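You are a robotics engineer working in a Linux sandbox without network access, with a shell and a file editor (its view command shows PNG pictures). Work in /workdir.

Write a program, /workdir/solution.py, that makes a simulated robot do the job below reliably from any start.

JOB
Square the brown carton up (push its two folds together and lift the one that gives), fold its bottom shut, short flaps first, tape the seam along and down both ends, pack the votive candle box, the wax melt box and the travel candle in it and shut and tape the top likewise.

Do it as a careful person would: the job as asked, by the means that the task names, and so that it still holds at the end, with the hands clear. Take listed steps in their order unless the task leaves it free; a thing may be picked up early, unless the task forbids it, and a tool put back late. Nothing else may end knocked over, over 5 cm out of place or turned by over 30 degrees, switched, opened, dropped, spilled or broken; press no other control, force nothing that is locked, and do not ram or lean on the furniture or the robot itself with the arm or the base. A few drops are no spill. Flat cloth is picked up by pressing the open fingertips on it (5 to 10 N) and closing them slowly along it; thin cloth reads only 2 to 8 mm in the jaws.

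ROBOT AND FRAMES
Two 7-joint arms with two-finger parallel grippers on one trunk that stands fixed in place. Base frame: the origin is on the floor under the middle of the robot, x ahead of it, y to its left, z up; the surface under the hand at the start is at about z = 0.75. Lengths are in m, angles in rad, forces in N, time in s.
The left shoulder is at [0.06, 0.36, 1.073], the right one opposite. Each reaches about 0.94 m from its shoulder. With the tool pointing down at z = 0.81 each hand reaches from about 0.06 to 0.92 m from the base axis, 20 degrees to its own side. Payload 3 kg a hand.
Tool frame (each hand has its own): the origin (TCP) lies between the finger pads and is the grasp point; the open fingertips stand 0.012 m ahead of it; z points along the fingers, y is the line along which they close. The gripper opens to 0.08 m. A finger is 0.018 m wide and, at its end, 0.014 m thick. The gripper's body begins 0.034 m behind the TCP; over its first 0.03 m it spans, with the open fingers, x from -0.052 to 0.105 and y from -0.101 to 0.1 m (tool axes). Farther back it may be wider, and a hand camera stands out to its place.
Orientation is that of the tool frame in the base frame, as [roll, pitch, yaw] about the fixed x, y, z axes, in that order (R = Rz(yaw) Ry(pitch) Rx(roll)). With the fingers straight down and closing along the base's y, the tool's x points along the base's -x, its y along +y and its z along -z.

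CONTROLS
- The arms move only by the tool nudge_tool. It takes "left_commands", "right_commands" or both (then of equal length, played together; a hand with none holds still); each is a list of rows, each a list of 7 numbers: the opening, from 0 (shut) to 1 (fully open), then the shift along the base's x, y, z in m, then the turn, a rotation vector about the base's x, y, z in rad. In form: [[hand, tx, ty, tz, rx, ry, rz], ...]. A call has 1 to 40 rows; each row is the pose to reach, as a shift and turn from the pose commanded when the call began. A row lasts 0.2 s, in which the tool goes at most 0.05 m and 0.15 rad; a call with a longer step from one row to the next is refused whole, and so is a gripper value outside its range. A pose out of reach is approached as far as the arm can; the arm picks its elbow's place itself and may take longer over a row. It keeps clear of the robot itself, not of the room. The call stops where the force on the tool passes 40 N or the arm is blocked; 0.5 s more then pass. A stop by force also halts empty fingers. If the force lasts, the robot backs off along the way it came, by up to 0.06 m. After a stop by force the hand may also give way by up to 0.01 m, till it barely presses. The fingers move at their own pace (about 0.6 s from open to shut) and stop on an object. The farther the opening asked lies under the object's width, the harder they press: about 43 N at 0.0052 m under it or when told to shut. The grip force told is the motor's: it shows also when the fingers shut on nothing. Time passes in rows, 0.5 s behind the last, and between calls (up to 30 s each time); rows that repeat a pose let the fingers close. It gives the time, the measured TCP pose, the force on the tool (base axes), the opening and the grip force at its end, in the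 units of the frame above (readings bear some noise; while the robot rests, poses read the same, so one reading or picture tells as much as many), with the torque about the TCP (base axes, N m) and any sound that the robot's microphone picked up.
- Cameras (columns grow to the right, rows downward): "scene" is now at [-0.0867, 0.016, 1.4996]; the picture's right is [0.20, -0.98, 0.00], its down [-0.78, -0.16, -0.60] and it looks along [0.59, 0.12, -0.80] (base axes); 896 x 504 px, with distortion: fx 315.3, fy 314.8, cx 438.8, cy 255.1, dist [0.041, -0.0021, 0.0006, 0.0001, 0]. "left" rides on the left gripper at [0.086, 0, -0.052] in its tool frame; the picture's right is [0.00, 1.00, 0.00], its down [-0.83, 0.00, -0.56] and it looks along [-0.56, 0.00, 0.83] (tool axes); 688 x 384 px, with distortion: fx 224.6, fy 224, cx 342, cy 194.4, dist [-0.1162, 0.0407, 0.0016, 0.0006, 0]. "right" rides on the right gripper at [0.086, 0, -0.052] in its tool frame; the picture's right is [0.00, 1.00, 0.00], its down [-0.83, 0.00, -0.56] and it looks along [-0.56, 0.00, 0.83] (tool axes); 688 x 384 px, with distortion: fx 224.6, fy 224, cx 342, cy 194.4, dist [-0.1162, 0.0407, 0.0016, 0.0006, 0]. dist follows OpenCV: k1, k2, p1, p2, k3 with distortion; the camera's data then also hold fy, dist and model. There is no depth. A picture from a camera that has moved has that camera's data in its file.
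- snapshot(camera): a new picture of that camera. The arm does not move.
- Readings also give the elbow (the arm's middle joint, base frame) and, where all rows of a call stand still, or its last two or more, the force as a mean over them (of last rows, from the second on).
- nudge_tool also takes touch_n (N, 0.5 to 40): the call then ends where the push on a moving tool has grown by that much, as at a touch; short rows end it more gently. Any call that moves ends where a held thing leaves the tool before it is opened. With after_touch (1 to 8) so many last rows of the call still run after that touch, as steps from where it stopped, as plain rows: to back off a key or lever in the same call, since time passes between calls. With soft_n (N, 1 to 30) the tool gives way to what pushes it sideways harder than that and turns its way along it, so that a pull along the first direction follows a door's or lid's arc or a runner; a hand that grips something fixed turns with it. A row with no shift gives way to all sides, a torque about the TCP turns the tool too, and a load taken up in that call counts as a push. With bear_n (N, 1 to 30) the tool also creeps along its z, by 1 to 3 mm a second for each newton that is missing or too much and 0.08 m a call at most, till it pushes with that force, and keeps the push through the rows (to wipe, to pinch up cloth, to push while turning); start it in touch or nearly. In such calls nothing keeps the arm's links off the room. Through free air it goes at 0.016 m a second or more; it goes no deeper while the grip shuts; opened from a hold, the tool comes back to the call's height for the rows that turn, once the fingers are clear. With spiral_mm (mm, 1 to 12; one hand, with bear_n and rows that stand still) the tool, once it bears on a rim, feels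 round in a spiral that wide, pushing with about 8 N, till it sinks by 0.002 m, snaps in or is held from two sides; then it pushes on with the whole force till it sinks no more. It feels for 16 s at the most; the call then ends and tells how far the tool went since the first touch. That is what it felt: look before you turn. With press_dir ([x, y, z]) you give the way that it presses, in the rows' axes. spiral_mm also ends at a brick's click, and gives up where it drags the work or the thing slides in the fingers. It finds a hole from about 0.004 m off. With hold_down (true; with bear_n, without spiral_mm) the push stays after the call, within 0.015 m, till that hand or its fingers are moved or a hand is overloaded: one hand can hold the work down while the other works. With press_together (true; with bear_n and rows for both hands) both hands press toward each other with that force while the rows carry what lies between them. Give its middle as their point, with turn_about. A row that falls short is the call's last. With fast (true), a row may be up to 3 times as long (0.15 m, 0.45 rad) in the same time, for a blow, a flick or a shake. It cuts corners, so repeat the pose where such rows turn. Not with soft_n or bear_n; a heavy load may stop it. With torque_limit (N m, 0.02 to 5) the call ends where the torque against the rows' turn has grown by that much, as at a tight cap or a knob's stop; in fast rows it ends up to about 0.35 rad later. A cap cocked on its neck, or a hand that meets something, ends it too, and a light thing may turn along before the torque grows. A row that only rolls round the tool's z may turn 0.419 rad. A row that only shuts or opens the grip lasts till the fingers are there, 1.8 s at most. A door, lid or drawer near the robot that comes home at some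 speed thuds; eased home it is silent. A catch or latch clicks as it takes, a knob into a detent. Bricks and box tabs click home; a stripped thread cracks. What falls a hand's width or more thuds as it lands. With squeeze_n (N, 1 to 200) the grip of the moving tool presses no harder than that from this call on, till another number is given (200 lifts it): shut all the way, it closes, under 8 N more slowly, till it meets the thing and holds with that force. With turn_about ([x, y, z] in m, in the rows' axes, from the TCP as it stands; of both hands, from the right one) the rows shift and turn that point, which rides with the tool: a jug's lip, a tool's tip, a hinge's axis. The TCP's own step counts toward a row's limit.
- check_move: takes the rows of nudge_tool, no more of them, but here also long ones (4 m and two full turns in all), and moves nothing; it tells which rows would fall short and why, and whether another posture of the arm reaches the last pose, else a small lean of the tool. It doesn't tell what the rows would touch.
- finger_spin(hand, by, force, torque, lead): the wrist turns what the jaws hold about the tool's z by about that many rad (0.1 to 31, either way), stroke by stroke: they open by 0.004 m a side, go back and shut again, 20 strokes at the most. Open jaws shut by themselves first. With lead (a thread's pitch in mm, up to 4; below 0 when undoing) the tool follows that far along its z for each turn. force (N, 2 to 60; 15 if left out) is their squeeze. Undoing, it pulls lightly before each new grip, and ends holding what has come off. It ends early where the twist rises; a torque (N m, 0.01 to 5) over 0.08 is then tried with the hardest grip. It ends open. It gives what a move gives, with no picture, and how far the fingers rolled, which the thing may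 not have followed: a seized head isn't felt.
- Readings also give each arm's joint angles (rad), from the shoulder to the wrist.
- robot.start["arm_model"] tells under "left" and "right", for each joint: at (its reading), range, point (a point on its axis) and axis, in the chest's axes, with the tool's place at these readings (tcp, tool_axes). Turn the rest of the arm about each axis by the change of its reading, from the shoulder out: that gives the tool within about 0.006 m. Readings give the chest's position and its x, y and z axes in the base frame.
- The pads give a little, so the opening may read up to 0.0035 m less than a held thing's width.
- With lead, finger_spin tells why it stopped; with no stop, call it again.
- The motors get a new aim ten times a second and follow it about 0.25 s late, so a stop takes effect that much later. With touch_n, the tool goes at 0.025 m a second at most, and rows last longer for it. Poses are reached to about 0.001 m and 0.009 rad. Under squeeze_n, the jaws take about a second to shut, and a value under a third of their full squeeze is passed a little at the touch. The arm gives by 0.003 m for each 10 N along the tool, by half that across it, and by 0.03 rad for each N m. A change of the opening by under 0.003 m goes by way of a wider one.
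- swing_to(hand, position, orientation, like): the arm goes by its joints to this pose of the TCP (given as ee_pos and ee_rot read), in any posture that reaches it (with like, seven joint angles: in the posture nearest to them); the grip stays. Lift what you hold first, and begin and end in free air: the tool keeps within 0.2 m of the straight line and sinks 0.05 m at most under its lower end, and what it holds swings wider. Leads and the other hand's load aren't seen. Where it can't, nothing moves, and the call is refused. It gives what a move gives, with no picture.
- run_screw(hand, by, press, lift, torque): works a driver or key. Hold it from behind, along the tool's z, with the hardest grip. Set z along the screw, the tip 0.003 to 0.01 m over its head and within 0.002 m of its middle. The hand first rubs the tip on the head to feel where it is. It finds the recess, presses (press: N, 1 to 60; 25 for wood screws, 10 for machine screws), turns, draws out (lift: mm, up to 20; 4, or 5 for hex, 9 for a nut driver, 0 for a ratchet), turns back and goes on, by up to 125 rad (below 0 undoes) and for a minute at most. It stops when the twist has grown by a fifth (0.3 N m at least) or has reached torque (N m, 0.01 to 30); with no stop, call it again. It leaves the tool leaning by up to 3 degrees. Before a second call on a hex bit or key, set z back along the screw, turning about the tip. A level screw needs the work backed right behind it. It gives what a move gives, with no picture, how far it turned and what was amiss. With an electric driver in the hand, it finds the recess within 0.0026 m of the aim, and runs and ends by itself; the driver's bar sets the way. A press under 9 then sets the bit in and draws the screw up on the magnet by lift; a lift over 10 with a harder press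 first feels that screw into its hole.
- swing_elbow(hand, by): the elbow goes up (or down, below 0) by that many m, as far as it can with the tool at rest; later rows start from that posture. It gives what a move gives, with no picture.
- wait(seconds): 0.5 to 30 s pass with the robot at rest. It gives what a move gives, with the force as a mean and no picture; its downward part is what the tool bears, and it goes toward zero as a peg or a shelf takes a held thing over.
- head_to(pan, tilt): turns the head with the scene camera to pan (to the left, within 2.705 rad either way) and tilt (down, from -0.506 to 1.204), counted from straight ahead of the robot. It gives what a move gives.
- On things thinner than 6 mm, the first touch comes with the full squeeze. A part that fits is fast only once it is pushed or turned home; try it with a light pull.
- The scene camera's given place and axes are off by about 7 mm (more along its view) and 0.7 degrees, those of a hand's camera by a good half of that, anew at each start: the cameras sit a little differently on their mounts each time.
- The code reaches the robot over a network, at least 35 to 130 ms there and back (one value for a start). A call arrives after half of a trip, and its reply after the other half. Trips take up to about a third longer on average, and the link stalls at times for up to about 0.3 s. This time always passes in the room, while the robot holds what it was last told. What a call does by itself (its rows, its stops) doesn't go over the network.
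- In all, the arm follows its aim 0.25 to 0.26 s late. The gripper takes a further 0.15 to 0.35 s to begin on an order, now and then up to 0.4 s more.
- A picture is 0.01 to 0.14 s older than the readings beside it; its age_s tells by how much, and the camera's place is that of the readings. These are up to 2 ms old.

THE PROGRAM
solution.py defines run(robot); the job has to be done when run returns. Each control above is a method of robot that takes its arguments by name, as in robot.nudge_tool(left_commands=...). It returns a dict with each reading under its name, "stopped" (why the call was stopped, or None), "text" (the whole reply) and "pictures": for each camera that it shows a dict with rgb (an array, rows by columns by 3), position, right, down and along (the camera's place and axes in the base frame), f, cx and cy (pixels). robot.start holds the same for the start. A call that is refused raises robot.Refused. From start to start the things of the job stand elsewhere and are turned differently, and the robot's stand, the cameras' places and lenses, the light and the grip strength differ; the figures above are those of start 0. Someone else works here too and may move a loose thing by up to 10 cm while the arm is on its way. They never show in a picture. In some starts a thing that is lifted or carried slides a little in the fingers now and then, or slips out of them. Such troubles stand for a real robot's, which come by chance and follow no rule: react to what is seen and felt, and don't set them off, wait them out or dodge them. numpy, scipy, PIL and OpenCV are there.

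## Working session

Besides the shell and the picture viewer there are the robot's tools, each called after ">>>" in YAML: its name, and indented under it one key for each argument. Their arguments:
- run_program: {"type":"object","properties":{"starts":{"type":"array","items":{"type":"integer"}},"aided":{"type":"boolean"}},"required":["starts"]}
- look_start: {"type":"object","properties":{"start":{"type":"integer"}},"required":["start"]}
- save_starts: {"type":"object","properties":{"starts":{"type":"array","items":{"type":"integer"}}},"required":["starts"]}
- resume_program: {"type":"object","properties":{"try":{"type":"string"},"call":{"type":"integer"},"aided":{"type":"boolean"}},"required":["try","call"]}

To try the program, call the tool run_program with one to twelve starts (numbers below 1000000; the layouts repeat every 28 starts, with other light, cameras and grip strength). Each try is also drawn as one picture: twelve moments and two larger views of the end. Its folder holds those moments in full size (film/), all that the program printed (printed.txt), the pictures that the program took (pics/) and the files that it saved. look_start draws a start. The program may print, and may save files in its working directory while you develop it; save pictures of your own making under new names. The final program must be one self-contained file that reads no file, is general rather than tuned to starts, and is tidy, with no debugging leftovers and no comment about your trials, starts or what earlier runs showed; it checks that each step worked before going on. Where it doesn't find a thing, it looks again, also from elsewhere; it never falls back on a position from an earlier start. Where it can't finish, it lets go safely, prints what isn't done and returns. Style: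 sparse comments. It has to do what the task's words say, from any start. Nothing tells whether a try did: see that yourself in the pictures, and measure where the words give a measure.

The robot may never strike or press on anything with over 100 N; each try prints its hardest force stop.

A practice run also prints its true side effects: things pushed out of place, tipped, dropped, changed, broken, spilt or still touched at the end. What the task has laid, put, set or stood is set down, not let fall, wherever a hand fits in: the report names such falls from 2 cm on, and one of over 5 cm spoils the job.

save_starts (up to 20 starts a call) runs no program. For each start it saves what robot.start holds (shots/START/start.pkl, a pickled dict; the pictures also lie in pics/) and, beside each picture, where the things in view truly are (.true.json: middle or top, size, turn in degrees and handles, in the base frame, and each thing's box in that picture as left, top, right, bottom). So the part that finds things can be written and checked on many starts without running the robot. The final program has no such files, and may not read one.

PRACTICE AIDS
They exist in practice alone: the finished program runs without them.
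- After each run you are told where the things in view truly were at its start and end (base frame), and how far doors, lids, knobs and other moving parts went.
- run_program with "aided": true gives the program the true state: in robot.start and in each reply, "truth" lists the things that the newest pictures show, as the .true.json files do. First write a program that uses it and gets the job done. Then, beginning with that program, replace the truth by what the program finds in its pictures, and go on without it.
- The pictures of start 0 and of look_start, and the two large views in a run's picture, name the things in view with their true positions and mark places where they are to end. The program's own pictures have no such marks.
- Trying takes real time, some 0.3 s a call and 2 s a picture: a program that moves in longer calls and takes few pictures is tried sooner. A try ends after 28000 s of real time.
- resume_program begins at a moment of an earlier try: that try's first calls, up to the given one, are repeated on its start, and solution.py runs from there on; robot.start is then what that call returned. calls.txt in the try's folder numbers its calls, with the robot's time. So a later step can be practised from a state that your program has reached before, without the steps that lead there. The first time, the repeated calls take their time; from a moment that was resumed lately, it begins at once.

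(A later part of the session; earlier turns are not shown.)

```bash
cd /workdir && cat src/j_job.py
```

```text
class Job:
    def __init__(self, robot):
        self.rig = Rig(robot)
        self.eyes = Eyes(self.rig)
        self.planner = self.site = self.turning = self.needed = self.gun_home = None
        self.creased, self.cut, self.taped, self.packed = set(), set(), set(), set()
        self.outcomes, self.failures = [], Counter()

    def work(self):
        for _ in range(120):
            step = self.next_step()
            if not step:
                return
            checkpoint(self, step.__name__)  # DEV
            try:
                step()
            except Exception as trouble:
                print(f'Trouble in {step.__name__}: {trouble}')
                note_end(self)  # DEV
                self.failures[step.__name__] += 1
                self.let_go()
                if self.failures[step.__name__] > 4:
                    return self.give_up()
                if isinstance(trouble, Unreachable):
                    self.needed = None
                if self.eyes.sight and step != self.review:
                    self.outcomes.append(self.eyes.sight)

    def next_step(self):
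        """What is to be done next, going by what was last seen."""
        if not self.planner:
            return self.survey
        if self.rig.load['right']:
            return self.lay_gun
        if self.outcomes:
            return self.review
        if self.gun_home:
            return self.take_gun
        if 'upright' in self.taped:
            return None
        if self.needed is None:
            return self.plan
        stance, f, (*longs, _, _) = self.eyes.sight
        if stance == 'flat':
            return self.square
        if min(longs) > -28 and self.planner.hindering(self.needed):
            return self.clear
        if stance not in RIM or stance in self.taped:
            return self.tip
        if np.abs(longs).max() < 18 and f.facing(self.site.yaw).off(self.site, 0.2) > 0.03 + 0.02 * self.failures['carry']:
            return self.carry
        if stance == 'upright' and len(self.packed) < len(GOODS):
            return self.pack if max(longs) < -28 else self.spread_longs
        if min(longs) < -22:
            return self.raise_longs
        return self.seal if stance in self.creased else self.crease_shorts

    def give_up(self):
        rig = self.rig
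        if rig.load['right']:
            with suppress(Failed):
                self.lay_gun()
        if rig.load['right']:
            rig.move({'right': [rig.shifted('right', -0.5 * EZ)]}, step=0.02, touch_n=3)
            rig.set_grip('right', 0.7)
            self.let_go()

    def undone(self):
        sealed = [stance for stance in self.taped if self.failures[stance] < 3]
        parts = {'squaring the carton up': self.eyes.sight and self.eyes.sight.stance != 'flat',
                 'shutting and taping the bottom': 'inverted' in sealed,
                 **{f'packing the {name}': name in self.packed for name in GOODS},
                 'shutting and taping the top': 'upright' in sealed, 'putting the tape gun back': not self.gun_home}
        return [part for part, done in parts.items() if not done]

    def let_go(self):
        """Frees the hands after a mishap and draws them up; the gun is kept until it can be laid down."""
        rig, table, paths = self.rig, self.eyes.table, {}
        rig.free_elbows()
        rig.wait()
        for side in SIDES:
            if rig.load[side] and not rig.holds(side):
                rig.load[side] = ()
                self.eyes.lose('tape gun', side)
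            if not rig.load[side] and rig.grip[side] < 0.05 and rig.width(side) > 0.0015:
                rig.set_grip(side, min(1.0, rig.width(side) / 0.08 + 0.25))
            p, R = rig.aimed[side]
            back = p + (0.015 * EZ if rig.load[side] else -0.02 * R[:, 2])
            out = back + 0.02 * EZ + (from_window(table, back) if table else 0)
            paths[side] = [(back, R), (out, R), (vec(*out[:2], max(out[2], TABLE + 0.3 + 0.12 * bool(rig.load[side]))), R)]
        if rig.move(paths, step=0.02):
            for side in SIDES:
                rig.move({side: paths[side][2:]}, step=0.02)

    def survey(self):
        self.eyes.survey()
        self.planner = Planner(self.rig, self.eyes.table)

    def plan(self):
        planner = self.planner
        self.site, closing = planner.work_site()
        self.turning, turning = planner.turning_site(self.site, planner.hindering(closing))
        self.needed = np.vstack([closing, turning, swept(gun_ways(self.eyes.at['tape gun']))])
        print('site', self.site, 'turning', self.turning)  # DEV

    def review(self):
        """Sees what has become of the carton, and finds what has slipped out of a hand."""
        eyes = self.eyes
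        eyes.see_carton(self.outcomes, self.failures['review'])
        stance, f, flaps = eyes.sight
        if stance in self.cut and min(flaps[:2]) > 75:
            if eyes.see_tape():
                self.taped.add(stance)
            else:
                print('The tape does not run along the seam and down both ends.')
                self.failures[stance] += 1
                if self.failures[stance] > 2:
                    self.taped.add(stance)
        for name in eyes.models:
            if name not in self.rig.room and name not in self.packed:
                eyes.locate(name)
                if name in GOODS and stance == 'upright' and (np.abs(f.local(eyes.at[name].o)[:2]) < (HALF_LONG, HALF_WIDE)).all():
                    self.packed.add(name)
                    del self.rig.room[name]
        if self.gun_home and eyes.at['tape gun'].off(self.gun_home) < 0.025:
            self.gun_home = None
        self.outcomes, self.cut = [], set()

    def clear(self, more=()):
        """Puts goods that are in the way aside."""
        needed = np.vstack([self.needed, *more])
        for _ in range(6):
            names = self.planner.hindering(needed)
            if not names:
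                return
            self.park(names[0], needed)
        raise Failed('the goods could not be put out of the way')

    def lay_flat(self):
        """Clears the way and slides the flat carton to where it can be squared."""
        eyes, planner, goal = self.eyes, self.planner, None
        for _ in range(7):
            if goal is None:
                goal, balls = planner.squaring_site(eyes.carton, self.turning, planner.hindering(self.needed))
                print('flat', eyes.carton, 'to', goal)  # DEV
                self.clear([balls])
                eyes.see_carton([eyes.sight])
            flat = eyes.carton
            off = flat.off(goal, FOLD)
            if off < 0.03 and min(self.rig.choose(Squaring(flat).ways(side))[0] for side in SIDES) > 0.05:
                return
            route = planner.drag_route(flat, goal) if off > 0.004 else None
            if route is None or planner.hindering(carried(LYING, route[len(route) // 3:])):
                goal = None
            else:
                self.drag(strokes_of(route)[0])
        raise Failed('the flat carton could not be laid ready')

    def drag(self, stroke):
        rig = self.rig
        ways = self.planner.drag_hands(stroke, ('carton',))[1]
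        rig.enter_both(ways[:1], ways[1:])
        self.eyes.check_carton(*SIDES)
        rig.go({way.side: [raised(way.poses[1], 0.02), raised(way.poses[1], 0.004)] for way in ways}, step=0.02)
        gone = rig.bear(dict.fromkeys(SIDES, -EZ), 4, 0.016)
        rig.go({way.side: [raised(pose, 0.004 - gone[way.side]) for pose in way.poses[2:-1]] for way in ways}, step=0.012)
        state(rig, 'dragged')  # DEV
        rig.go({way.side: [raised(way.poses[-2], 0.01), way.poses[-1]] for way in ways}, step=0.03)
        self.eyes.see_carton([Sight('flat', stroke[-1])])

    def square(self):
        self.lay_flat()
        rig, f = self.rig, self.eyes.carton
        moves = Squaring(f)
        lean = rig.enter_both(*map(moves.ways, SIDES))[0].style
        self.eyes.check_carton(*SIDES)
        rig.go({side: [raised(moves.beside(side, 0.008), 0.025)] for side in SIDES}, step=0.03)
        rig.go({side: [moves.beside(side, 0.008), moves.beside(side, 0.0)] for side in SIDES}, step=0.005)
        rig.bear({side: -OUT[side] * f.y for side in SIDES}, 21, 0.025)
        left, right = (rig.pose(side) for side in SIDES)
        moves.gives = f.local(right[0] + right[1] @ vec(0, -0.04, TIP))[1]
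        moves.long = f.local(left[0])[1] - 0.009 - moves.gives - 0.14
        moves.pushed = {side: OUT[side] * (rig.pose(side)[0] - rig.aimed[side][0]) @ f.y for side in SIDES}
        state(rig, f'pushed {moves.gives:.4f} {moves.long:.4f}')  # DEV
        if abs(moves.long - 0.2) > 0.008:
            raise Failed('the hands did not meet the two folds')
        self.outcomes = [Sight('tube', f.moved(0, 0.005))]
        for first, last in ((2, 25), (25, 60), (60, 85)):
            rig.go({side: [moves.opening(side, a, lean) for a in arc(first, last, 3)[1:]] for side in SIDES}, step=0.008)
            state(rig, f'opened {last}')  # DEV
        rig.bear({'right': -EZ}, 19, 0.012)
        state(rig, 'borne')  # DEV
        rig.go({'left': [rig.shifted('left', f.y * 0.02 + EZ * 0.01), rig.shifted('left', f.y * 0.07 + EZ * 0.14)]}, step=0.03)

        def round_from(pose, first, angle, by=0.0):
            return pose[0] + 0.14 * f.R @ vec(0, np.cos(first * DEG) - np.cos(angle * DEG), np.sin(angle * DEG) - np.sin(first * DEG)) + by, pose[1]

        # The folds are pushed well past square, since they spring back.
        rig.go({'right': [round_from(rig.aimed['right'], 81.5, a) for a in arc(84, 134, 3)]}, step=0.01)
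        rig.wait(2)
        state(rig, 'creased')  # DEV
        easing = [round_from(rig.pose('right'), 135, a, np.interp(a, [100, 135], [0.007, 0]) * EZ - np.interp(a, [100, 120], [0.005, 0]) * f.y)
                  for a in arc(132, 82, 3)]
        rig.go({'right': easing + [(easing[-1][0] - f.y * 0.03 + EZ * 0.03, easing[-1][1])]}, step=0.01)

    def tip(self):
        rig, (stance, f, _), end = self.rig, self.eyes.sight, self.turning
        moves = Tipping(stance, f, end)
        style = {way.side: way.style for way in rig.enter_both(*map(moves.ways, SIDES))}
        self.eyes.check_carton(*SIDES)

        def poses(*at):
            return {side: [moves.pose(side, style[side], *where) for where in at] for side in SIDES}

        rig.go(poses((0, 0.014, 0.02), (0, 0.012), (0, 0.003)), step=0.02)
        gap = 0.003
        for _ in range(8):
            push = np.mean([OUT[side] * rig.force(side) @ f.y for side in SIDES])
            if push > 6.5:
                break
            gap -= min(0.003, (9 - push) * GIVE)
            rig.go(poses((0, gap)), step=0.003)
        else:
            raise Failed('the hands did not meet the carton')
        state(rig, f'clasped {gap:.4f} {list(style.values())}')  # DEV
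        self.outcomes = [Sight(TIPPED[stance], end.moved(yaw=np.pi / 2 * (stance == 'tube'))), self.eyes.sight._replace(frame=end)]
        rig.go({side: moves.carry(side, style[side], gap) for side in SIDES}, step=0.015, angle=0.08)
        rig.go(poses((1, gap)), step=0.003)
        state(rig, 'set down')  # DEV
        rig.go(poses((1, gap + 0.003), (1, 0.012)), step=0.005)
        rig.go(poses((1, 0.03, 0.09)))

    def carry(self):
        rig, sight = self.rig, self.eyes.sight
        way = rig.enter(pinch_ways(sight.frame, self.site, RIM[sight.stance]))
        side = way.side
        self.eyes.check_carton(side)
        rig.go({side: way.poses[1:2]}, step=0.02)
        rig.set_grip(side, 0)
        state(rig, f'pinched {side} {rig.width(side):.4f}')  # DEV
        if rig.width(side) < 0.001:
            raise Failed('the fingers missed the flap')
        self.outcomes = [sight._replace(frame=self.site)]
        rig.go({side: way.poses[2:-2]}, step=0.012, angle=0.08)
        rig.go({side: way.poses[-2:-1]}, step=0.004)
        rig.set_grip(side, 0.5)
        rig.go({side: [raised(rig.aimed[side], 0.055)]})

    def folding(self):
        stance, f, flaps = self.eyes.sight
        return Folding(f, RIM[stance], flaps)

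    def crease_shorts(self):
        """Folds both short flaps in, past level, since they spring back."""
        rig, sight, folding = self.rig, self.eyes.sight, self.folding()
        side, crease = rig.enter(folding.short_ways()).side, 106 if sight.stance == 'inverted' else 103
        self.eyes.check_carton(side)
        self.outcomes = [sight._replace(flaps=(*sight.flaps[:2], 50, 50))]
        for end in (1, -1):
            def at(angle, force=None):
                return folding.short(side, end, angle, force)
            rig.go({side: [raised(at(0, 0), 0.02), at(0, -9)]}, step=0.03)
            rig.go({side: [at(0)]}, step=0.002)
            state(rig, 'on short')  # DEV
            rig.go({side: [at(a) for a in arc(0, crease)]}, step=0.01)
            state(rig, 'short')  # DEV
            rig.go({side: [at(a, 0) for a in arc(crease, 60, 12)] + [raised(at(60, 0), 0.055)]})
        self.creased.add(sight.stance)

    def shut_longs(self, folding):
        """Folds the long flaps over the short ones; ends with the left fingertips across the seam."""
        rig, f, start = self.rig, folding.f, folding.start['right']
        if start < 25:
            lean = rig.enter(folding.hold_ways()).style
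            self.eyes.check_carton('left')
            rig.go({'left': [folding.hold(lean, 0.052)]}, step=0.02)
            rig.go({'left': [folding.hold(lean)]}, step=0.004)
            state(rig, 'held')  # DEV
        rig.enter(folding.right_ways(), beside=start < 25)
        rig.go({'right': [folding.right(start, -9)]}, step=0.01)
        rig.go({'right': [folding.right(a) for a in arc(start, max(45, start))]}, step=0.005)
        state(rig, 'right 45')  # DEV
        if start < 25:
            rig.go({'left': [folding.hold(lean, 0.02)]}, step=0.01)
            rig.go({'left': [(folding.hold(lean, 0.095)[0] + f.y * 0.005, leaning(f.y, max(10, lean) * DEG))]}, step=0.02)
        rig.go({'right': [folding.right(a) for a in arc(max(45, start), 90)]}, step=0.01)
        rig.go({'right': [folding.right(a, 0) for a in arc(90, 45, 12)] + [folding.right_face(45, 0.008)]}, step=0.01)
        rig.go({'right': [folding.right_face(a, -0.002) for a in arc(50, 90)] + [folding.right_face(90, -0.004)]}, step=0.01)
        state(rig, 'right shut')  # DEV
        style, start = rig.enter(folding.left_ways(), beside=True).style, folding.start['left']
        rig.go({'left': [folding.left(style, start, -9)]}, step=0.01)
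        rig.go({'left': [folding.left(style, a) for a in arc(start, max(62, start))]}, step=0.005)
        state(rig, 'left 62')  # DEV
        if rig.force('left')[2] < 1.2 and start < 40:
            raise Failed('the left flap slipped off the fingertips')
        rig.go({'left': [folding.left(style, a) for a in arc(max(62, start), 90)] + [(*folding.left(style, 90), 0.22)] * 3}, step=0.005)
        rig.go({'left': [folding.left(style, 90, 20)], 'right': [folding.right_face(90, 0.004)]}, step=0.002)
        rig.go({'right': [folding.right_face(90, 0.02), raised(rig.shifted('right', -f.y * 0.1), 0.12)]})
        state(rig, 'seam held')  # DEV
        if rig.force('left')[2] < 5:
            raise Failed('the left hand is not on the seam')

    def seal(self):
        sight, folding = self.eyes.sight, self.folding()
        self.outcomes = [sight._replace(flaps=(left, right, 50, 50)) for left, right in ((45, 45), (sight.flaps[0], 45))]
        self.shut_longs(folding)
        self.outcomes.insert(0, sight._replace(flaps=(90, 90, 90, 90)))
        self.eyes.see_shut(self.outcomes)
        folding = self.folding()
        self.rig.room['carton'] = [Block(folding.f, both(0.13), both(0.095), (0, folding.rim + 0.02))]
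        self.tape(folding, self.bring_gun(folding))
        self.cut.add(sight.stance)

    def bring_gun(self, folding):
        """Brings the gun behind the carton, allowing for how it has slid in the hand; if that is too far, it is gripped anew."""
        rig, eyes = self.rig, self.eyes
        for _ in range(4):
            moves = Taping(folding.f, folding.rim)
            gripped = self.take_gun(moves.ways())
            for _ in range(3):
                way = rig.enter(moves.ways(), beside=True)
                if not rig.holds('right'):
                    raise Failed('the tape gun slipped out')
                seen = eyes.gun_in_hand()
                if seen is None or abs(seen[1] - gripped[1]) > 0.17:
                    break
                if abs((seen - gripped - moves.held) @ (1, 0.165)) < 0.004:
                    return Rolling(rig, moves, *way.style)
                moves = Taping(folding.f, folding.rim, seen - gripped)
            self.lay_gun(True)
        raise Failed('the tape gun keeps sliding in the hand')

    def take_gun(self, onward=()):
        """Grips the handle right at the roll, where the head's weight turns it least; tells how it lies in the hand."""
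        rig, eyes, ignore = self.rig, self.eyes, ('tape gun', 'carton')
        for _ in range(6):
            ways = gun_ways(eyes.at['tape gun'], onward)
            rig.enter(ways if rig.choose(ways, ignore)[0] > 0.15 else gun_ways(eyes.at['tape gun']), ignore, bool(onward))
            if eyes.locate('tape gun', eyes.look('right', 'scene'), ('right',)) > 0.012:
                continue
            f = eyes.at['tape gun']
            self.gun_home, behind = self.gun_home or f, gun_grip(f.moved(-0.006))
            rig.go({'right': [raised(behind, 0.035)]}, step=0.03)
            if not rig.move({'right': [raised(behind, 0.002)]}, step=0.01, touch_n=5):
                rig.go({'right': [gun_grip(f.moved(0.001))]}, step=0.004)
                rig.set_grip('right', 0)
                gripped = eyes.gun_in_hand()
                if abs(rig.width('right') - 0.022) < 0.004:
                    rig.move({'right': gun_lift(f.moved(0.001))}, 0.008, 0.05)
                    rig.wait()
                    state(rig, f'gun {rig.width("right"):.4f} {rig.now["right_grip_force"]}')  # DEV
                    if rig.holds('right'):
                        rig.load['right'] = (GUN_BALLS,)
                        del rig.room['tape gun']
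                        return np.zeros(2) if gripped is None else gripped
                rig.set_grip('right', 0.7)
            rig.go({'right': [rig.shifted('right', EZ * 0.05), raised(behind, 0.2)]})
            eyes.locate('tape gun', eyes.look('right', 'scene'), ('right',))
        raise Failed('the tape gun could not be gripped')

    def lay_gun(self, beside=False):
        rig, eyes = self.rig, self.eyes
        homes = [self.gun_home.moved(x, y) for x, y in ((0, 0), (0, 0.018), (0, -0.018), (-0.018, 0))]
        home = rig.enter([Way('right', [gun_lift(home)[-1], raised(gun_grip(home), 0.03)], 0.0, home, [GUN_BALLS]) for home in homes], (), beside).style
        rig.go({'right': [raised(gun_grip(home, tilt), 0.005) for tilt in arc(33, 0)]}, 0.008, 0.06)
        if not rig.holds('right'):
            raise Failed('the tape gun slipped out')
        rig.bear({'right': -EZ}, 1.5, 0.02)
        rig.set_grip('right', 0.7)
        rig.load['right'] = ()
        eyes.note('tape gun', home)
        rig.go({'right': [raised(gun_grip(home.moved(-0.005)), 0.002), raised(gun_grip(home), 0.13)]}, step=0.03)
        eyes.locate('tape gun', eyes.look('right', 'scene'), ('right',) if beside else SIDES)
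        if eyes.at['tape gun'].off(self.gun_home) < 0.03:
            self.gun_home = None
        elif not beside:
            raise Failed('the tape gun is not back in its place')

    def tape(self, folding, rolling):
        """The left hand holds the seam ahead of the roller, and then the carton beside the tape."""
        rig, f = self.rig, folding.f
        rolling.up_far_end()
        state(rig, f'top {rolling.at} rips {rig.heard.count("rip")} {rolling.pitch} {rolling.near} reach {rolling.moves.reach:.4f}')  # DEV
        rolling.along(0.08, 0.06, 0.04, 0.02)
        rig.go({'left': [rig.shifted('left', EZ * 0.03)]}, step=0.006)
        rig.go({'left': [rig.shifted('left', f.R @ vec(-0.02, 0.1, 0.02))]})
        rig.enter(folding.pin_ways(), beside=True)
        rig.go({'left': [folding.pin(0.004)]}, step=0.012)
        rig.bear({'left': -EZ}, 10, 0.016)
        rolling.along(0.0, -0.02, -0.035, -0.05, -0.065, -0.08, -0.095)
        rolling.down_near_end()
        state(rig, f'near wall {rolling.at} rips {rig.heard.count("rip")}')  # DEV
        rolling.cut()
        state(rig, f'cut {rolling.pitch}')  # DEV
        rig.go({'left': [folding.pin(0.05)]}, step=0.02)

    def spread_longs(self):
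        rig, sight, folding = self.rig, self.eyes.sight, self.folding()
        rig.enter_both(*map(folding.spread_ways, SIDES))
        self.eyes.check_carton(*SIDES)
        self.outcomes = [sight._replace(flaps=(-47, -47, 0, 0))]
        rig.go({side: [folding.wing(side, 0, -1, 0.01)] for side in SIDES}, step=0.015)
        rig.go({side: [folding.wing(side, a, -1) for a in arc(0, -95)] for side in SIDES}, step=0.01)
        rig.go({side: [folding.wing(side, a, -1) for a in arc(-95, -40, 12)] + [raised(folding.wing(side, -30, -1), 0.08)] for side in SIDES}, step=0.015)

    def raise_longs(self):
        rig, sight, folding = self.rig, self.eyes.sight, self.folding()
        rig.enter_both(*map(folding.raise_ways, SIDES))
        self.eyes.check_carton(*SIDES)
        self.outcomes = [sight._replace(flaps=(-8, -8, 0, 0))]
        rig.go({side: [folding.wing(side, -55, 1, 0.02)] for side in SIDES}, step=0.02)
        rig.go({side: [folding.wing(side, a, 1) for a in arc(-55, 16)] for side in SIDES}, step=0.008)
        rig.go({side: [folding.wing(side, -5, 1, 0.02), raised(folding.wing(side, -5, 1, 0.025), 0.06)] for side in SIDES}, step=0.015)

    def pick(self, goods, ways_from):
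        """Grips one of the goods after a last look at it."""
        rig, eyes, name = self.rig, self.eyes, goods.name
        for _ in range(5):
            way = rig.enter(ways_from(eyes.at[name]), (name, 'carton'))
            side = way.side
            if eyes.locate(name, eyes.look(side, 'scene')) > 0.012:
                continue
            path = goods.visit(eyes.at[name], way.style, 0.1)
            rig.go({side: path[:3]}, step=0.025)
            if not rig.move({side: path[3:]}, step=0.01, touch_n=4):
                rig.set_grip(side, 0)
                state(rig, f'picked {name} {rig.width(side):.4f} {way.side} {np.round(way.style, 1)}')  # DEV
                if 0.02 < rig.width(side) < goods.wide + 0.008:
                    return way
                rig.set_grip(side, way.opening)
            rig.go({side: path[2::-1]}, step=0.025)
            eyes.locate(name, eyes.look(side, 'scene'))
        raise Failed(f'the {name} could not be gripped')

    def move_goods(self, goods, height, ways_from, put):
        """Picks one of the goods, lifts it to a height and has it put down; if that fails, it goes back to its place."""
        rig, way = self.rig, self.pick(goods, ways_from)
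        side, start = way.side, self.eyes.at[goods.name]
        del rig.room[goods.name]
        try:
            rig.go({side: [raised(rig.aimed[side], 0.02)]}, step=0.01)
            rig.go({side: goods.visit(start, way.style, height)[2::-1]}, step=0.03)
            put(way)
        except Failed:
            self.eyes.lose(goods.name, side)
            if rig.holds(side):
                p, R = rig.aimed[side]
                rig.go({side: [(p + from_window(goods.table, p) + EZ * max(0, TABLE + height + 0.03 - p[2]), R)]})
                self.set_down(goods, way, start, height)
            raise

    def set_down(self, goods, way, place, height):
        rig, side, path = self.rig, way.side, goods.setting(place, way.style, height)
        rig.go({side: path[:3] + [raised(path[3], 0.012)]}, step=0.03)
        rig.move({side: [raised(path[3], -0.002)]}, step=0.004, touch_n=5)
        rig.set_grip(side, way.opening)
        self.eyes.note(goods.name, place)
        rig.go({side: goods.setting(place, way.style, 0.1)[2::-1]}, step=0.025)
        self.eyes.locate(goods.name, self.eyes.look(side, 'scene'))

    def park(self, name, needed):
        goods, height = Carrying(name, self.eyes.table), 0.08 if self.eyes.sight.stance == 'flat' else 0.21
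        end = self.planner.parking(name, self.eyes.at[name], self.site, needed, height)
        print('park', name, self.eyes.at[name], end)  # DEV
        self.move_goods(goods, height, lambda f: goods.moving_ways(f, end, height), lambda way: self.set_down(goods, way, end, height))

    def pack(self):
        rig, eyes, name = self.rig, self.eyes, next(name for name in GOODS if name not in self.packed)
        goods, carton = Carrying(name, eyes.table), eyes.carton
        over, put = goods.packing(carton)

        def lower(way):
            side = way.side
            rig.go({side: [over]}, step=0.03)
            eyes.check_carton()
            rig.go({side: [raised(put, 0.04)]}, step=0.025)
            rig.go({side: [raised(put, 0.012)]}, step=0.007)
            for _ in range(4):
                above = rig.aimed[side][0][2] - put[0][2]
                if above > 0.0005 and rig.force(side)[2] < 20:
                    rig.go({side: [rig.shifted(side, -EZ * min(above, 0.004))]})
            state(rig, f'lowered {rig.pose(side)[0][2] - put[0][2]:.4f} {rig.width(side):.4f}')  # DEV
            rig.set_grip(side, (goods.wide + 0.012) / 0.08)
            rig.go({side: [over]}, step=0.025)
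            inside = grid(carton, both(0.085), both(0.055), 0.005) + EZ * 0.05
            share = (eyes.view(side).shows(GOODS[name][0], inside) > 0).mean()
            print(f'  packed share {share:.2f}')  # DEV
            if share < 0.025:
                raise Failed(f'the {name} is not in the carton')
            self.packed.add(name)

        if rig.choose(goods.packing_ways(eyes.at[name], carton), (name, 'carton'))[0] < 0.2:
            self.park(name, carried(STANDING, [carton]))
        self.move_goods(goods, 0.2, lambda f: goods.packing_ways(f, carton), lower)
        if len(self.packed) == len(GOODS):
            self.outcomes = [eyes.sight]


def run(robot):
    job = Job(robot)
    job.work()
    if job.undone():
        print('Not done:', ', '.join(job.undone()))
```

```bash
cd /workdir && cat src/a_geom.py src/b_arm.py src/c_rig.py
```

```text
from collections import Counter, namedtuple
from contextlib import suppress
from itertools import product

import cv2
import numpy as np
from scipy import ndimage
from scipy.spatial.distance import cdist
from scipy.spatial.transform import Rotation

DEG = np.pi / 180
EX, EY, EZ = np.eye(3)
SIDES = ('left', 'right')
OUT = {'left': 1, 'right': -1}
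OTHER = {'left': 'right', 'right': 'left'}
DOWN = np.diag([-1.0, 1.0, -1.0])
TABLE = 0.75
TIP = 0.012
GIVE = 0.00033

HALF_LONG, HALF_WIDE, TALL, FLAP, CARD, FOLD = 0.1015, 0.072, 0.096, 0.0705, 0.004, 0.17
RIM = {'inverted': 0.167, 'upright': 0.098}
TIPPED = {'tube': 'inverted', 'inverted': 'side', 'side': 'upright'}
GUN_MIDDLE, GUN_NOSE, ROLLER = 0.029, 0.176, 0.0125

# One way to do a move: the hand, its poses and opening, what tells it from other ways, balls for its load, and clouds to shun.
Way = namedtuple('Way', 'side poses opening style load shun', defaults=(None, (), ()))
# How the carton stands, where, and the angles of its upper flaps (left, right, far, near) in degrees: 0 upright, 90 shut.
Sight = namedtuple('Sight', 'stance frame flaps', defaults=((0, 0, 0, 0),))


class Failed(Exception):
    pass


class Unreachable(Failed):
    pass


def vec(*values):
    return np.array(values, float)


def unit(v):
    return np.asarray(v, float) / np.linalg.norm(v)


def cross(a, b):
    return a[..., [1, 2, 0]] * b[..., [2, 0, 1]] - a[..., [2, 0, 1]] * b[..., [1, 2, 0]]


def turn(axis, angle=1.0):
    return cv2.Rodrigues(np.asarray(axis, float) * angle)[0]


def rotvec(R):
    sine = (R[..., [2, 0, 1], [1, 2, 0]] - R[..., [1, 2, 0], [2, 0, 1]]) / 2
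    size, cosine = np.linalg.norm(sine, axis=-1), (np.trace(R, axis1=-2, axis2=-1) - 1) / 2
    if R.ndim == 2 and cosine < -0.99:
        return Rotation.from_matrix(R).as_rotvec()
    return sine * (np.arctan2(size, cosine) / (size + 1e-12))[..., None]


def wrap(angle, period=2 * np.pi):
    return (angle + period / 2) % period - period / 2


def aim(z, x):
    z = unit(z)
    x = unit(x - z * (z @ x))
    return np.column_stack([x, cross(z, x), z])


def leaning(toward, lean, camera=1):
    """Fingers down, the wrist leant toward a level direction; camera=1 puts the camera on that side."""
    toward = np.asarray(toward, float)
    return aim(-EZ * np.cos(lean) - toward * np.sin(lean), camera * (toward * np.cos(lean) - EZ * np.sin(lean)))


def placed(point, R, local=(0, 0, TIP)):
    """The tool pose that brings a point of the tool frame to a point of the room."""
    return np.asarray(point, float) - R @ np.asarray(local, float), R


def raised(pose, by):
    return (pose[0] + EZ * by,) + tuple(pose[1:])


def between(a, b, share):
    return a[0] + (b[0] - a[0]) * share, turn(rotvec(b[1] @ a[1].T), share) @ a[1]


def steps(a, b, step, angle):
    far = max(np.linalg.norm(b[0] - a[0]) / step, np.linalg.norm(rotvec(b[1] @ a[1].T)) / angle)
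    return max(1, int(np.ceil(far - 1e-6)))


def dense(poses, step=0.04, angle=0.15):
    path = [poses[0][:2]]
    for a, b in zip(poses, poses[1:]):
        n = steps(a, b, step, angle)
        path += [between(a, b, (i + 1) / n) for i in range(n)]
    return path


def both(half):
    return -half, half


def arc(a, b, step=6):
    return np.linspace(a, b, int(abs(b - a) / step) + 2)


class Frame:
    """A place on the table with a heading."""

    def __init__(self, x, y, yaw):
        self.o, self.yaw, self.R = vec(x, y, TABLE), yaw, turn(EZ, yaw)
        self.x, self.y = self.R[:, 0], self.R[:, 1]

    def at(self, x=0.0, y=0.0, z=0.0):
        return self.o + self.R @ vec(x, y, z)

    def local(self, points):
        return (np.asarray(points) - self.o) @ self.R

    def moved(self, x=0.0, y=0.0, yaw=0.0):
        return Frame(*self.at(x, y)[:2], self.yaw + yaw)

    def toward(self, other, share):
        return Frame(*(self.o + (other.o - self.o) * share)[:2], self.yaw + wrap(other.yaw - self.yaw) * share)

    def facing(self, yaw, period=np.pi):
        return Frame(*self.o[:2], yaw + wrap(self.yaw - yaw, period))

    def off(self, other, lever=0.1):
        return np.linalg.norm(self.o - other.o) + lever * abs(wrap(self.yaw - other.yaw))

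    def __repr__(self):  # DEV
        return f'({self.o[0]:.4f}, {self.o[1]:.4f}, {self.yaw / DEG:.1f})'  # DEV


HOME = Frame(0, 0, 0)


class Block:
    """An obstacle: a box in a frame, whose depth may taper toward its top."""

    def __init__(self, frame, x, y, z, taper=0.0):
        self.frame, self.taper = frame, taper
        low, high = np.array([x, y, z], float).T
        self.middle, self.half = (low + high) / 2, (high - low) / 2

    def distance(self, points):
        p = self.frame.local(points.reshape(-1, 3))
        x, y, z = (np.abs(p[:, k] - self.middle[k]) - self.half[k] for k in range(3))
        if self.taper:
            x = (x + self.taper * p[:, 2]) / np.hypot(1, self.taper)
        outside = np.sqrt(np.maximum(x, 0) ** 2 + np.maximum(y, 0) ** 2 + np.maximum(z, 0) ** 2)
        return (outside + np.minimum(np.maximum(np.maximum(x, y), z), 0)).reshape(points.shape[:-1])


class Cloud:
    """An obstacle made of balls."""

    def __init__(self, at, radius):
        self.at, self.radius = at.reshape(-1, 3), np.broadcast_to(radius, at.shape[:-1]).ravel()

    def distance(self, points):
        return (cdist(points.reshape(-1, 3), self.at) - self.radius).min(1).reshape(points.shape[:-1])


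def lattice(xs, ys, zs, radius):
    return [(x, y, z, radius) for x in xs for y in ys for z in zs]


# Balls (x, y, z, radius) that cover the hand, in the tool frame.
HAND = np.array(
    lattice([0], np.linspace(-0.082, 0.082, 7), [-0.056, -0.088], 0.023)
    + lattice([-0.036], [0], [-0.055, -0.07], 0.02)
    + lattice([0.092], [0], [-0.062], 0.026)
    + lattice([0.06], [0], [-0.09], 0.018)
    + lattice([0], [0], [-0.135, -0.18], 0.05))
GUN_BALLS = np.array(
    [(-0.065 + 0.028 * np.cos(a), 0.027 + 0.028 * np.sin(a), 0, 0.029) for a in np.arange(8) * np.pi / 4]
    + lattice([0.107, 0.065], [0], [0], 0.018) + lattice([-0.165, -0.138], [-0.025], [-0.014, 0.014], 0.016))
# Balls that cover the links: link, x, y (inward), z from the shoulder with all joints at zero, radius.
LINKS = np.array([
    (1, 0, 0, 0.1, 0.07), (2, 0, 0, 0.2, 0.07), (2, 0.03, 0, 0.28, 0.07),
    (2, 0.0825, 0.055, 0.316, 0.078), (2, 0.0825, -0.055, 0.316, 0.078),
    (3, 0.02, 0, 0.37, 0.07), (3, 0, 0, 0.44, 0.065), (4, 0, 0.01, 0.5, 0.062),
    (4, 0, 0.06, 0.56, 0.045), (4, 0, 0.085, 0.63, 0.04), (4, 0, 0.07, 0.7, 0.058),
    (5, 0, 0, 0.7, 0.055), (5, -0.088, 0, 0.665, 0.052), (5, -0.088, 0, 0.71, 0.052)])


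def finger_balls(opening):
    half = opening * 0.04
    return np.array(lattice([-0.002, 0.002], both(half + 0.007), [0.005, -0.004], 0.007) + lattice([0], both(half + 0.012), [-0.021], 0.012))


def hand_balls(poses, *extra):
    """The balls of a hand along a path, in the room."""
    balls = np.vstack([HAND, *extra])
    return np.vstack([np.column_stack([p + balls[:, :3] @ R.T, balls[:, 3]]) for p, R in dense(poses)])


def hand_cloud(poses):
    balls = hand_balls(poses)
    return Cloud(balls[:, :3], balls[:, 3])


def clearance(balls, blocks):
    return min([1.0] + [(block.distance(balls[:, :3]) - balls[:, 3]).min() for block in blocks])


class Arm:
    def __init__(self, side, model, chest):
        self.side, self.limits = side, np.array(model['range'], float)
        self.points = np.array(model['point'], float) + chest
        self.axes = np.array([unit(a) for a in model['axis']])
        self.cross = np.array([np.cross(np.eye(3), a) for a in self.axes])
        self.tcp = np.array(model['tcp'], float) + chest
        self.tool = Rotation.from_matrix(np.array(model['tool_axes']).T).as_matrix()
        self.zero = np.array(model['at'], float)
        R, t = self.links(np.zeros((1, 7)))
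        link = LINKS[:, 0].astype(int)
        upright = vec(*self.points[0, :2], chest[2]) + LINKS[:, 1:4] * [1, -OUT[side], 1]
        self.link, self.balls = link, np.einsum('bji,bj->bi', R[0, link], upright - t[0, link])

    def links(self, q):
        d = (q - self.zero)[:, :, None, None]
        r = np.eye(3) + np.sin(d) * self.cross + (1 - np.cos(d)) * (self.cross @ self.cross)
        shift = self.points - np.einsum('njab,jb->nja', r, self.points)
        R, t = r.copy(), shift.copy()
        for j in range(1, 7):
            R[:, j] = R[:, j - 1] @ r[:, j]
            t[:, j] = t[:, j - 1] + np.einsum('nab,nb->na', R[:, j - 1], shift[:, j])
        return R, t

    def forward(self, q):
        R, t = self.links(q)
        p = R[:, 6] @ self.tcp + t[:, 6]
        axes = np.einsum('njab,jb->nja', R, self.axes)
        points = np.einsum('njab,jb->nja', R, self.points) + t
        J = np.concatenate([cross(axes, p[:, None] - points), axes], 2).transpose(0, 2, 1)
        return p, R[:, 6] @ self.tool, J

    def approach(self, q, pose, damping=1e-5, most=0.4):
        p, R, J = self.forward(q)
        error = np.concatenate([pose[0] - p, rotvec(pose[1] @ R.transpose(0, 2, 1))], 1)
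        JJ = J @ J.transpose(0, 2, 1) + damping * np.eye(6)
        dq = np.einsum('nij,ni->nj', J, np.linalg.solve(JJ, error[..., None])[..., 0])
        return q + dq * np.minimum(1, most / (np.abs(dq).max(1, keepdims=True) + 1e-9)), np.abs(error).max(1)

    def postures(self, pose, near):
        """Postures with the elbow up that reach a pose."""
        rng = np.random.default_rng(0)
        low, high = vec(-1.6, -0.9, -1.6, 1.0, -2.4, 0.0, -3.3), vec(1.6, 1.2, 1.6, 2.9, 2.4, 2.6, 1.8)
        q = np.vstack([near + rng.normal(0, 0.35, (40, 7)), rng.uniform(low, high, (120, 7))])
        for k in range(30):
            q, error = self.approach(q, pose, 1e-3 if k < 24 else 1e-6)
            q = np.clip(q, *self.limits.T)
        q = q[(error < 1e-3) & (np.abs(q[:, [0, 2]]) < 2.2).all(1)]
        return q[np.unique(np.round(q / 0.25), axis=0, return_index=True)[1]] if len(q) else q

    def follow(self, q, poses):
        """The joints' least motion along the poses, and how far it falls short of them."""
        track, short = [], np.zeros(len(q))
        for pose in poses:
            q = self.approach(self.approach(q, pose)[0], pose)[0]
            q, error = self.approach(q, pose)
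            short = np.maximum(short, error)
            track.append(q)
        return np.stack(track, 1), short

    def body(self, q, extra=()):
        """Balls of links, hand and load for joint angles of any leading shape."""
        R, t = self.links(q.reshape(-1, 7))
        hand = np.vstack([HAND, *extra])
        at = np.concatenate([np.einsum('nbij,bj->nbi', R[:, self.link], self.balls) + t[:, self.link],
                             np.einsum('nij,bj->nbi', R[:, 6], hand[:, :3] @ self.tool.T + self.tcp) + t[:, 6, None]], 1)
        return at.reshape(*q.shape[:-1], -1, 3), np.concatenate([LINKS[:, 4], hand[:, 3]])

    def ease(self, track):
        """How far a track keeps from the joints' limits and from singular postures."""
        limit = np.minimum(track - self.limits[:, 0], self.limits[:, 1] - track).min((1, 2))
        J = self.forward(track.reshape(-1, 7))[2] * vec(3, 3, 3, 1, 1, 1)[:, None]
        agility = np.linalg.svd(J, compute_uv=False)[:, -1].reshape(track.shape[:2]).min(1)
        return limit, agility


class Rig:
    """Both arms: keeps the commanded poses, picks postures and keeps clear of the room."""

    def __init__(self, robot):
        self.robot, self.now = robot, dict(robot.start)
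        chest = np.array(self.now['chest position'], float)
        self.arm = {s: Arm(s, self.now['arm_model'][s], chest) for s in SIDES}
        self.aimed = {s: self.pose(s) for s in SIDES}
        self.grip = {s: min(1.0, self.width(s) / 0.08) for s in SIDES}
        self.load, self.planned = dict.fromkeys(SIDES, ()), dict.fromkeys(SIDES, ())
        self.room, self.heard = {}, ''

    def pose(self, side):
        return np.array(self.now[side + '_ee_pos']), Rotation.from_euler('xyz', self.now[side + '_ee_rot']).as_matrix()

    def force(self, side):
        return np.array(self.now[side + '_contact_force'])

    def torque(self, side):
        return np.array(self.now[side + '_torque'])

    def width(self, side):
        return self.now[side + '_grip_width']

    def holds(self, side):
        return self.grip[side] < 0.05 and self.width(side) > 0.012 and 'left the tool' not in str(self.now['stopped'])

    def joints(self, side):
        return np.array(self.now[side + '_joint angles'])

    def shifted(self, side, by):
        return self.aimed[side][0] + by, self.aimed[side][1]

    def read(self, reply):
        self.now.update(reply)
        self.heard += ' '.join(line for line in reply['text'].split('\n') if line.startswith('heard'))

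    def wait(self, seconds=0.5):
        self.read(self.robot.wait(seconds=seconds))

    def move(self, paths, step=0.045, angle=0.14, **options):
        """Plays waypoints (position, rotation[, opening]) of one or both hands together; tells if it was stopped."""
        last, grip, rows = dict(self.aimed), dict(self.grip), {s: [] for s in paths}
        for k in range(max(map(len, paths.values()))):
            goal = {s: path[min(k, len(path) - 1)] for s, path in paths.items()}
            n = max(steps(last[s], goal[s], step, angle) for s in paths)
            for s in paths:
                grip[s] = goal[s][2] if len(goal[s]) > 2 else grip[s]
                rows[s] += [(*between(last[s], goal[s], (i + 1) / n), grip[s]) for i in range(n)]
                last[s] = goal[s][:2]
        audit(self, rows)  # DEV
        most = 40
        most = FINE[0] or most  # DEV
        for first in range(0, len(next(iter(rows.values()))), most):
            part = {s: rows[s][first:first + most] for s in paths}
            commands = {s + '_commands': [[float(g), *map(float, p - self.aimed[s][0]), *map(float, rotvec(R @ self.aimed[s][1].T))]
                                          for p, R, g in part[s]] for s in paths}
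            self.read(self.robot.nudge_tool(**commands, **options))
            stopped = bool(self.now['stopped']) or 'out of reach' in self.now['text']
            for s in paths:
                self.aimed[s], self.grip[s] = part[s][-1][:2], part[s][-1][2]
                stopped |= steps(self.pose(s), self.aimed[s], 0.025, 0.15) > 1
            trace(self, paths, stopped, options)  # DEV
            if stopped:
                self.aimed.update({s: self.pose(s) for s in paths})
                return True
        return False

    def go(self, paths, step=0.045, angle=0.14):
        if self.move(paths, step, angle):
            raise Failed(self.now['stopped'] or 'a hand fell short of its place')

    def free_elbows(self):
        for side in SIDES:
            if f'{side} forearm leant' in self.now['text']:
                with suppress(self.robot.Refused):
                    self.read(self.robot.swing_elbow(hand=side, by=0.04))

    def set_grip(self, side, opening):
        self.move({side: [(*self.aimed[side], opening)]})

    def bear(self, ways, force, most, give=GIVE, rest=0.0):
        """Moves hands on, each its way, till they press with a force; tells how far each went."""
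        gone = dict.fromkeys(ways, 0.0)
        for _ in range(14):
            missing = {s: force + (self.force(s) - rest) @ way for s, way in ways.items()}
            if max(missing.values()) < 0.2 * force:
                return gone
            if max(gone.values()) >= most:
                break
            by = {s: np.clip(missing[s] * give * (1.5 if missing[s] > 0.8 * force else 1), 0, 0.004) for s in ways}
            self.go({s: [self.shifted(s, ways[s] * by[s])] for s in ways})
            gone = {s: gone[s] + by[s] for s in ways}
        raise Failed('a hand met nothing to press on')

    def standing(self, side):
        return Way(side, [self.aimed[side]], self.grip[side], None, self.load[side])

    def body(self, way, q):
        return self.arm[way.side].body(q, [finger_balls(way.opening), *way.load])

    def gaps(self, way, tracks, ignore=()):
        """The least clearance of the links and of the hand, for each track."""
        at, radius = self.body(way, tracks)
        gap, links, hand = np.full(at.shape[:-1], 1.0), len(LINKS), len(LINKS) + len(HAND)
        gap[..., :hand] = at[..., :hand, 2] - TABLE
        for name, blocks in self.room.items():
            for block in blocks * (name not in ignore):
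                gap = np.minimum(gap, block.distance(at))
        gap = (gap - radius).min(1)
        return np.array([gap[:, :links].min(1), gap[:, links:].min(1)])

    def apart(self, way, tracks):
        """How near the arm comes to the other one, as that stands, on each track."""
        other = OTHER[way.side]
        at, radius = self.body(way, tracks)
        return (Cloud(*self.body(self.standing(other), self.joints(other))).distance(at) - radius).min((-2, -1))

    def rate(self, way, q, ignore=(), slack=(0, 0)):
        """Rates start postures for a way: 1 is ample, under 0 impossible."""
        tracks, short = self.arm[way.side].follow(q, dense(way.poses))
        limit, agility = self.arm[way.side].ease(tracks)
        links, hand = self.gaps(way, tracks, ignore)
        marks = np.array([(limit - 0.06) / 0.25, (agility - 0.05) / 0.15, (links + slack[0]) / 0.04,
                          0.3 + (hand + slack[1]) / 0.015, 2 - short / 0.001, 1.5 - 0.45 * np.abs(tracks[..., 2]).max(1)])
        mark = np.minimum(marks, 1).min(0) + 0.03 * np.minimum(marks[:3], 3).sum(0) * (marks.min(0) > 0)
        spacing = np.ones(len(q))  # DEV
        for cloud in way.shun:
            spacing = (cloud.distance(self.body(way, tracks[:, ::-2])[0][..., :len(LINKS), :]) - LINKS[:, 4]).min((1, 2))
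            mark *= np.clip(0.45 + spacing / 0.05, 0.15, 1)
        self.marks = np.vstack([marks, spacing * 100])  # DEV
        return mark, tracks

    def best(self, way, ignore=()):
        q = self.arm[way.side].postures(way.poses[0], self.joints(way.side))
        if not len(q):
            return np.array([-9.0]), None
        marks, tracks = self.rate(way, q, ignore)
        order = np.argsort(-marks + 0.02 * abs(marks.max()) * np.abs(q - self.joints(way.side)).sum(1))
        self.marks = self.marks[:, order]  # DEV
        return marks[order], tracks[order]

    def choose(self, ways, ignore=('carton',), enough=0.8):
        """The first of the ways that is ample, else the best, with its mark."""
        best = -9.0, ways[0]
        blocks = [block for name, blocks in self.room.items() if name not in ignore for block in blocks]
        for way in ways:
            hopes = 0.4 + clearance(hand_balls(way.poses, finger_balls(way.opening), *way.load), blocks) / 0.015
            if hopes > max(best[0], -0.5):
                mark = self.best(way, ignore)[0][0]
                best = (mark, way) if mark > best[0] + 0.05 else best
            if best[0] > enough:
                break
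        return best

    def enter(self, ways, ignore=('carton',), beside=False):
        """Chooses among the ways and brings the hand to its beginning. The other hand makes room, unless this one is to work beside it."""
        if beside:
            ways = [way._replace(shun=way.shun + self.planned[OTHER[way.side]]) for way in ways]
        way = self.choose(ways, ignore)[1]
        side, (marks, tracks) = way.side, self.best(way, ignore)
        note_mark(self, side, marks)  # DEV
        if marks[0] < 0:
            raise Unreachable(f'the {side} hand cannot reach its place')
        tracks = tracks[marks >= 0.75 * marks[0]][:8]

        def arrives():
            return self.glide(way, ignore, marks[0], beside) or self.swing_over(way, tracks)

        if not ((beside or self.apart(way, tracks[0]) > 0.025) and arrives()):
            if beside or not (self.make_room(OTHER[side], Cloud(*self.body(way, tracks[0, ::3]))) and arrives()):
                raise Unreachable(f'there is no clear way for the {side} arm')
        self.planned[side] = (Cloud(*self.body(way, self.arm[side].follow(self.joints(side)[None], dense(way.poses, 0.06, 0.3))[0])),)
        return way

    def enter_both(self, left, right):
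        way = self.choose(right)[1]
        return self.enter([other._replace(shun=other.shun or (hand_cloud(way.poses),)) for other in left]), self.enter([way], beside=True)

    def make_room(self, side, cloud):
        self.planned[OTHER[side]], self.room['move'] = (cloud,), [cloud]
        way = self.choose([self.standing(side)._replace(poses=[(vec(x, OUT[side] * y, z), leaning(OUT[side] * EY, 10 * DEG))])
                           for y, z in ((0.38, 1.12), (0.5, 1.15), (0.28, 1.2), (0.42, 1.3), (0.62, 1.2)) for x in (0.42, 0.3, 0.55, 0.15)], ())[1]
        del self.room['move']
        return self.enter([way], (), beside=True)

    def leeway(self, way, *postures):
        """By how much links and hand may come nearer to the room than usual, as they do at the ends of a way."""
        return np.maximum(0, 0.012 - self.gaps(way, np.array(postures)[None])[:, 0])

    def glide(self, way, ignore, wanted, beside):
        """Goes to the beginning of a way in straight lines, if that ends in a good posture."""
        side, here, goal, now = way.side, self.aimed[way.side], way.poses[0][:2], self.joints(way.side)
        top = max(here[0][2], goal[0][2])
        for route in [[goal]] + [[raised(here, z - here[0][2]), raised(goal, z - goal[0][2]), goal] for z in top + vec(0, 0.08, 0.16)]:
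            transit = way._replace(poses=[here] + route, load=self.load[side], shun=())
            track = self.arm[side].follow(now[None], dense(transit.poses))[0]
            slack, spacing = self.leeway(transit, now, track[0, -1]), self.apart(transit, track[0, :, None])
            if (self.rate(transit, now[None], slack=slack)[0][0] > 0 and (self.gaps(transit, track)[:, 0] + slack).min() > 0.008
                    and spacing.min() > min(0.02, spacing[0] - 0.003, max(0.0, spacing[-1] - 0.003))):
                mark, onward = self.rate(way, track[:, -1], ignore)
                if mark[0] > 0.85 * min(1, wanted) and (beside or self.apart(way, onward[0]) > 0.02):
                    self.go({side: [(*pose, way.opening) for pose in route]}, *(0.022, 0.08) * bool(self.load[side]))
                    return True
        return False

    def swing_over(self, way, tracks):
        """Goes to the beginning of a way by the joints, straight or through one posture between, from and to free air."""
        side, here, goal, now = way.side, self.aimed[way.side], way.poses[0][:2], self.joints(way.side)
        transit, rng = way._replace(load=self.load[side], shun=()), np.random.default_rng(0)
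        slack, (low, high) = self.leeway(transit, now, tracks[0, 0]), self.arm[side].limits.T

        def lifted(q, pose):
            for by in (0, 0.1, 0.2):
                mark, track = self.rate(transit._replace(poses=[pose, raised(pose, by)]), q[None], slack=slack)
                if not by or (mark[0] > 0 and self.apart(transit, track[0]) > -0.003):
                    yield by, track[0, -1]

        for detours, count in ((0, 8), (60, 3)):
            for first in tracks[:count, 0]:
                for (up, a), (down, b) in sorted(product(lifted(now, here), lifted(first, goal)), key=lambda pair: pair[0][0] + pair[1][0]):
                    vias = (a + b) / 2 + rng.normal(0, 1, (detours + 1, 7)) * np.linspace(0, 0.7, detours + 1)[:, None]
                    vias = np.clip(vias, low + 0.1, high - 0.1)
                    swings = np.concatenate([np.linspace(a, vias, 14), np.linspace(vias, b, 14)]).transpose(1, 0, 2)
                    upward = self.arm[side].forward(swings.reshape(-1, 7))[1][:, 2, 2].reshape(len(vias), -1).max(1)
                    clear = np.flatnonzero((np.min([*self.gaps(transit, swings), self.apart(transit, swings)], 0) > 0.015)
                                           & ((upward < 0.25) | (not self.load[side])))
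                    if len(clear):
                        if up or way.opening != self.grip[side]:
                            self.go({side: [(*raised(here, up), way.opening)]})
                        if clear[0]:
                            self.swing(side, vias[clear[0]])
                        self.swing(side, b, raised(goal, down))
                        self.go({side: [goal]})
                        return True
        return False

    def swing(self, side, like, pose=None, halvings=3):
        """Swings to a posture; in parts, if the tool would stray from the straight line."""
        p, R = self.arm[side].forward(np.linspace(self.joints(side), like, 12))[:2]
        pose = pose or (p[-1], R[-1])
        if not halvings or (np.abs(p - np.linspace(p[0], p[-1], 12)).max() < 0.12 and p[:, 2].min() > min(p[0, 2], p[-1, 2]) - 0.03):
            try:
                self.read(self.robot.swing_to(hand=side, position=pose[0].tolist(), like=like.tolist(),
                                              orientation=Rotation.from_matrix(pose[1]).as_euler('xyz').tolist()))
                self.aimed[side] = self.pose(side)
                note_swing(self, side, like)  # DEV
                if self.now['stopped']:
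                    raise Failed('a swing was stopped')
                return
            except self.robot.Refused:
                print('  swing refused', halvings)  # DEV
                if not halvings:
                    raise Unreachable(f'the {side} arm cannot swing to its place')
        self.swing(side, (self.joints(side) + like) / 2, None, halvings - 1)
        self.swing(side, like, pose, halvings - 1)
```

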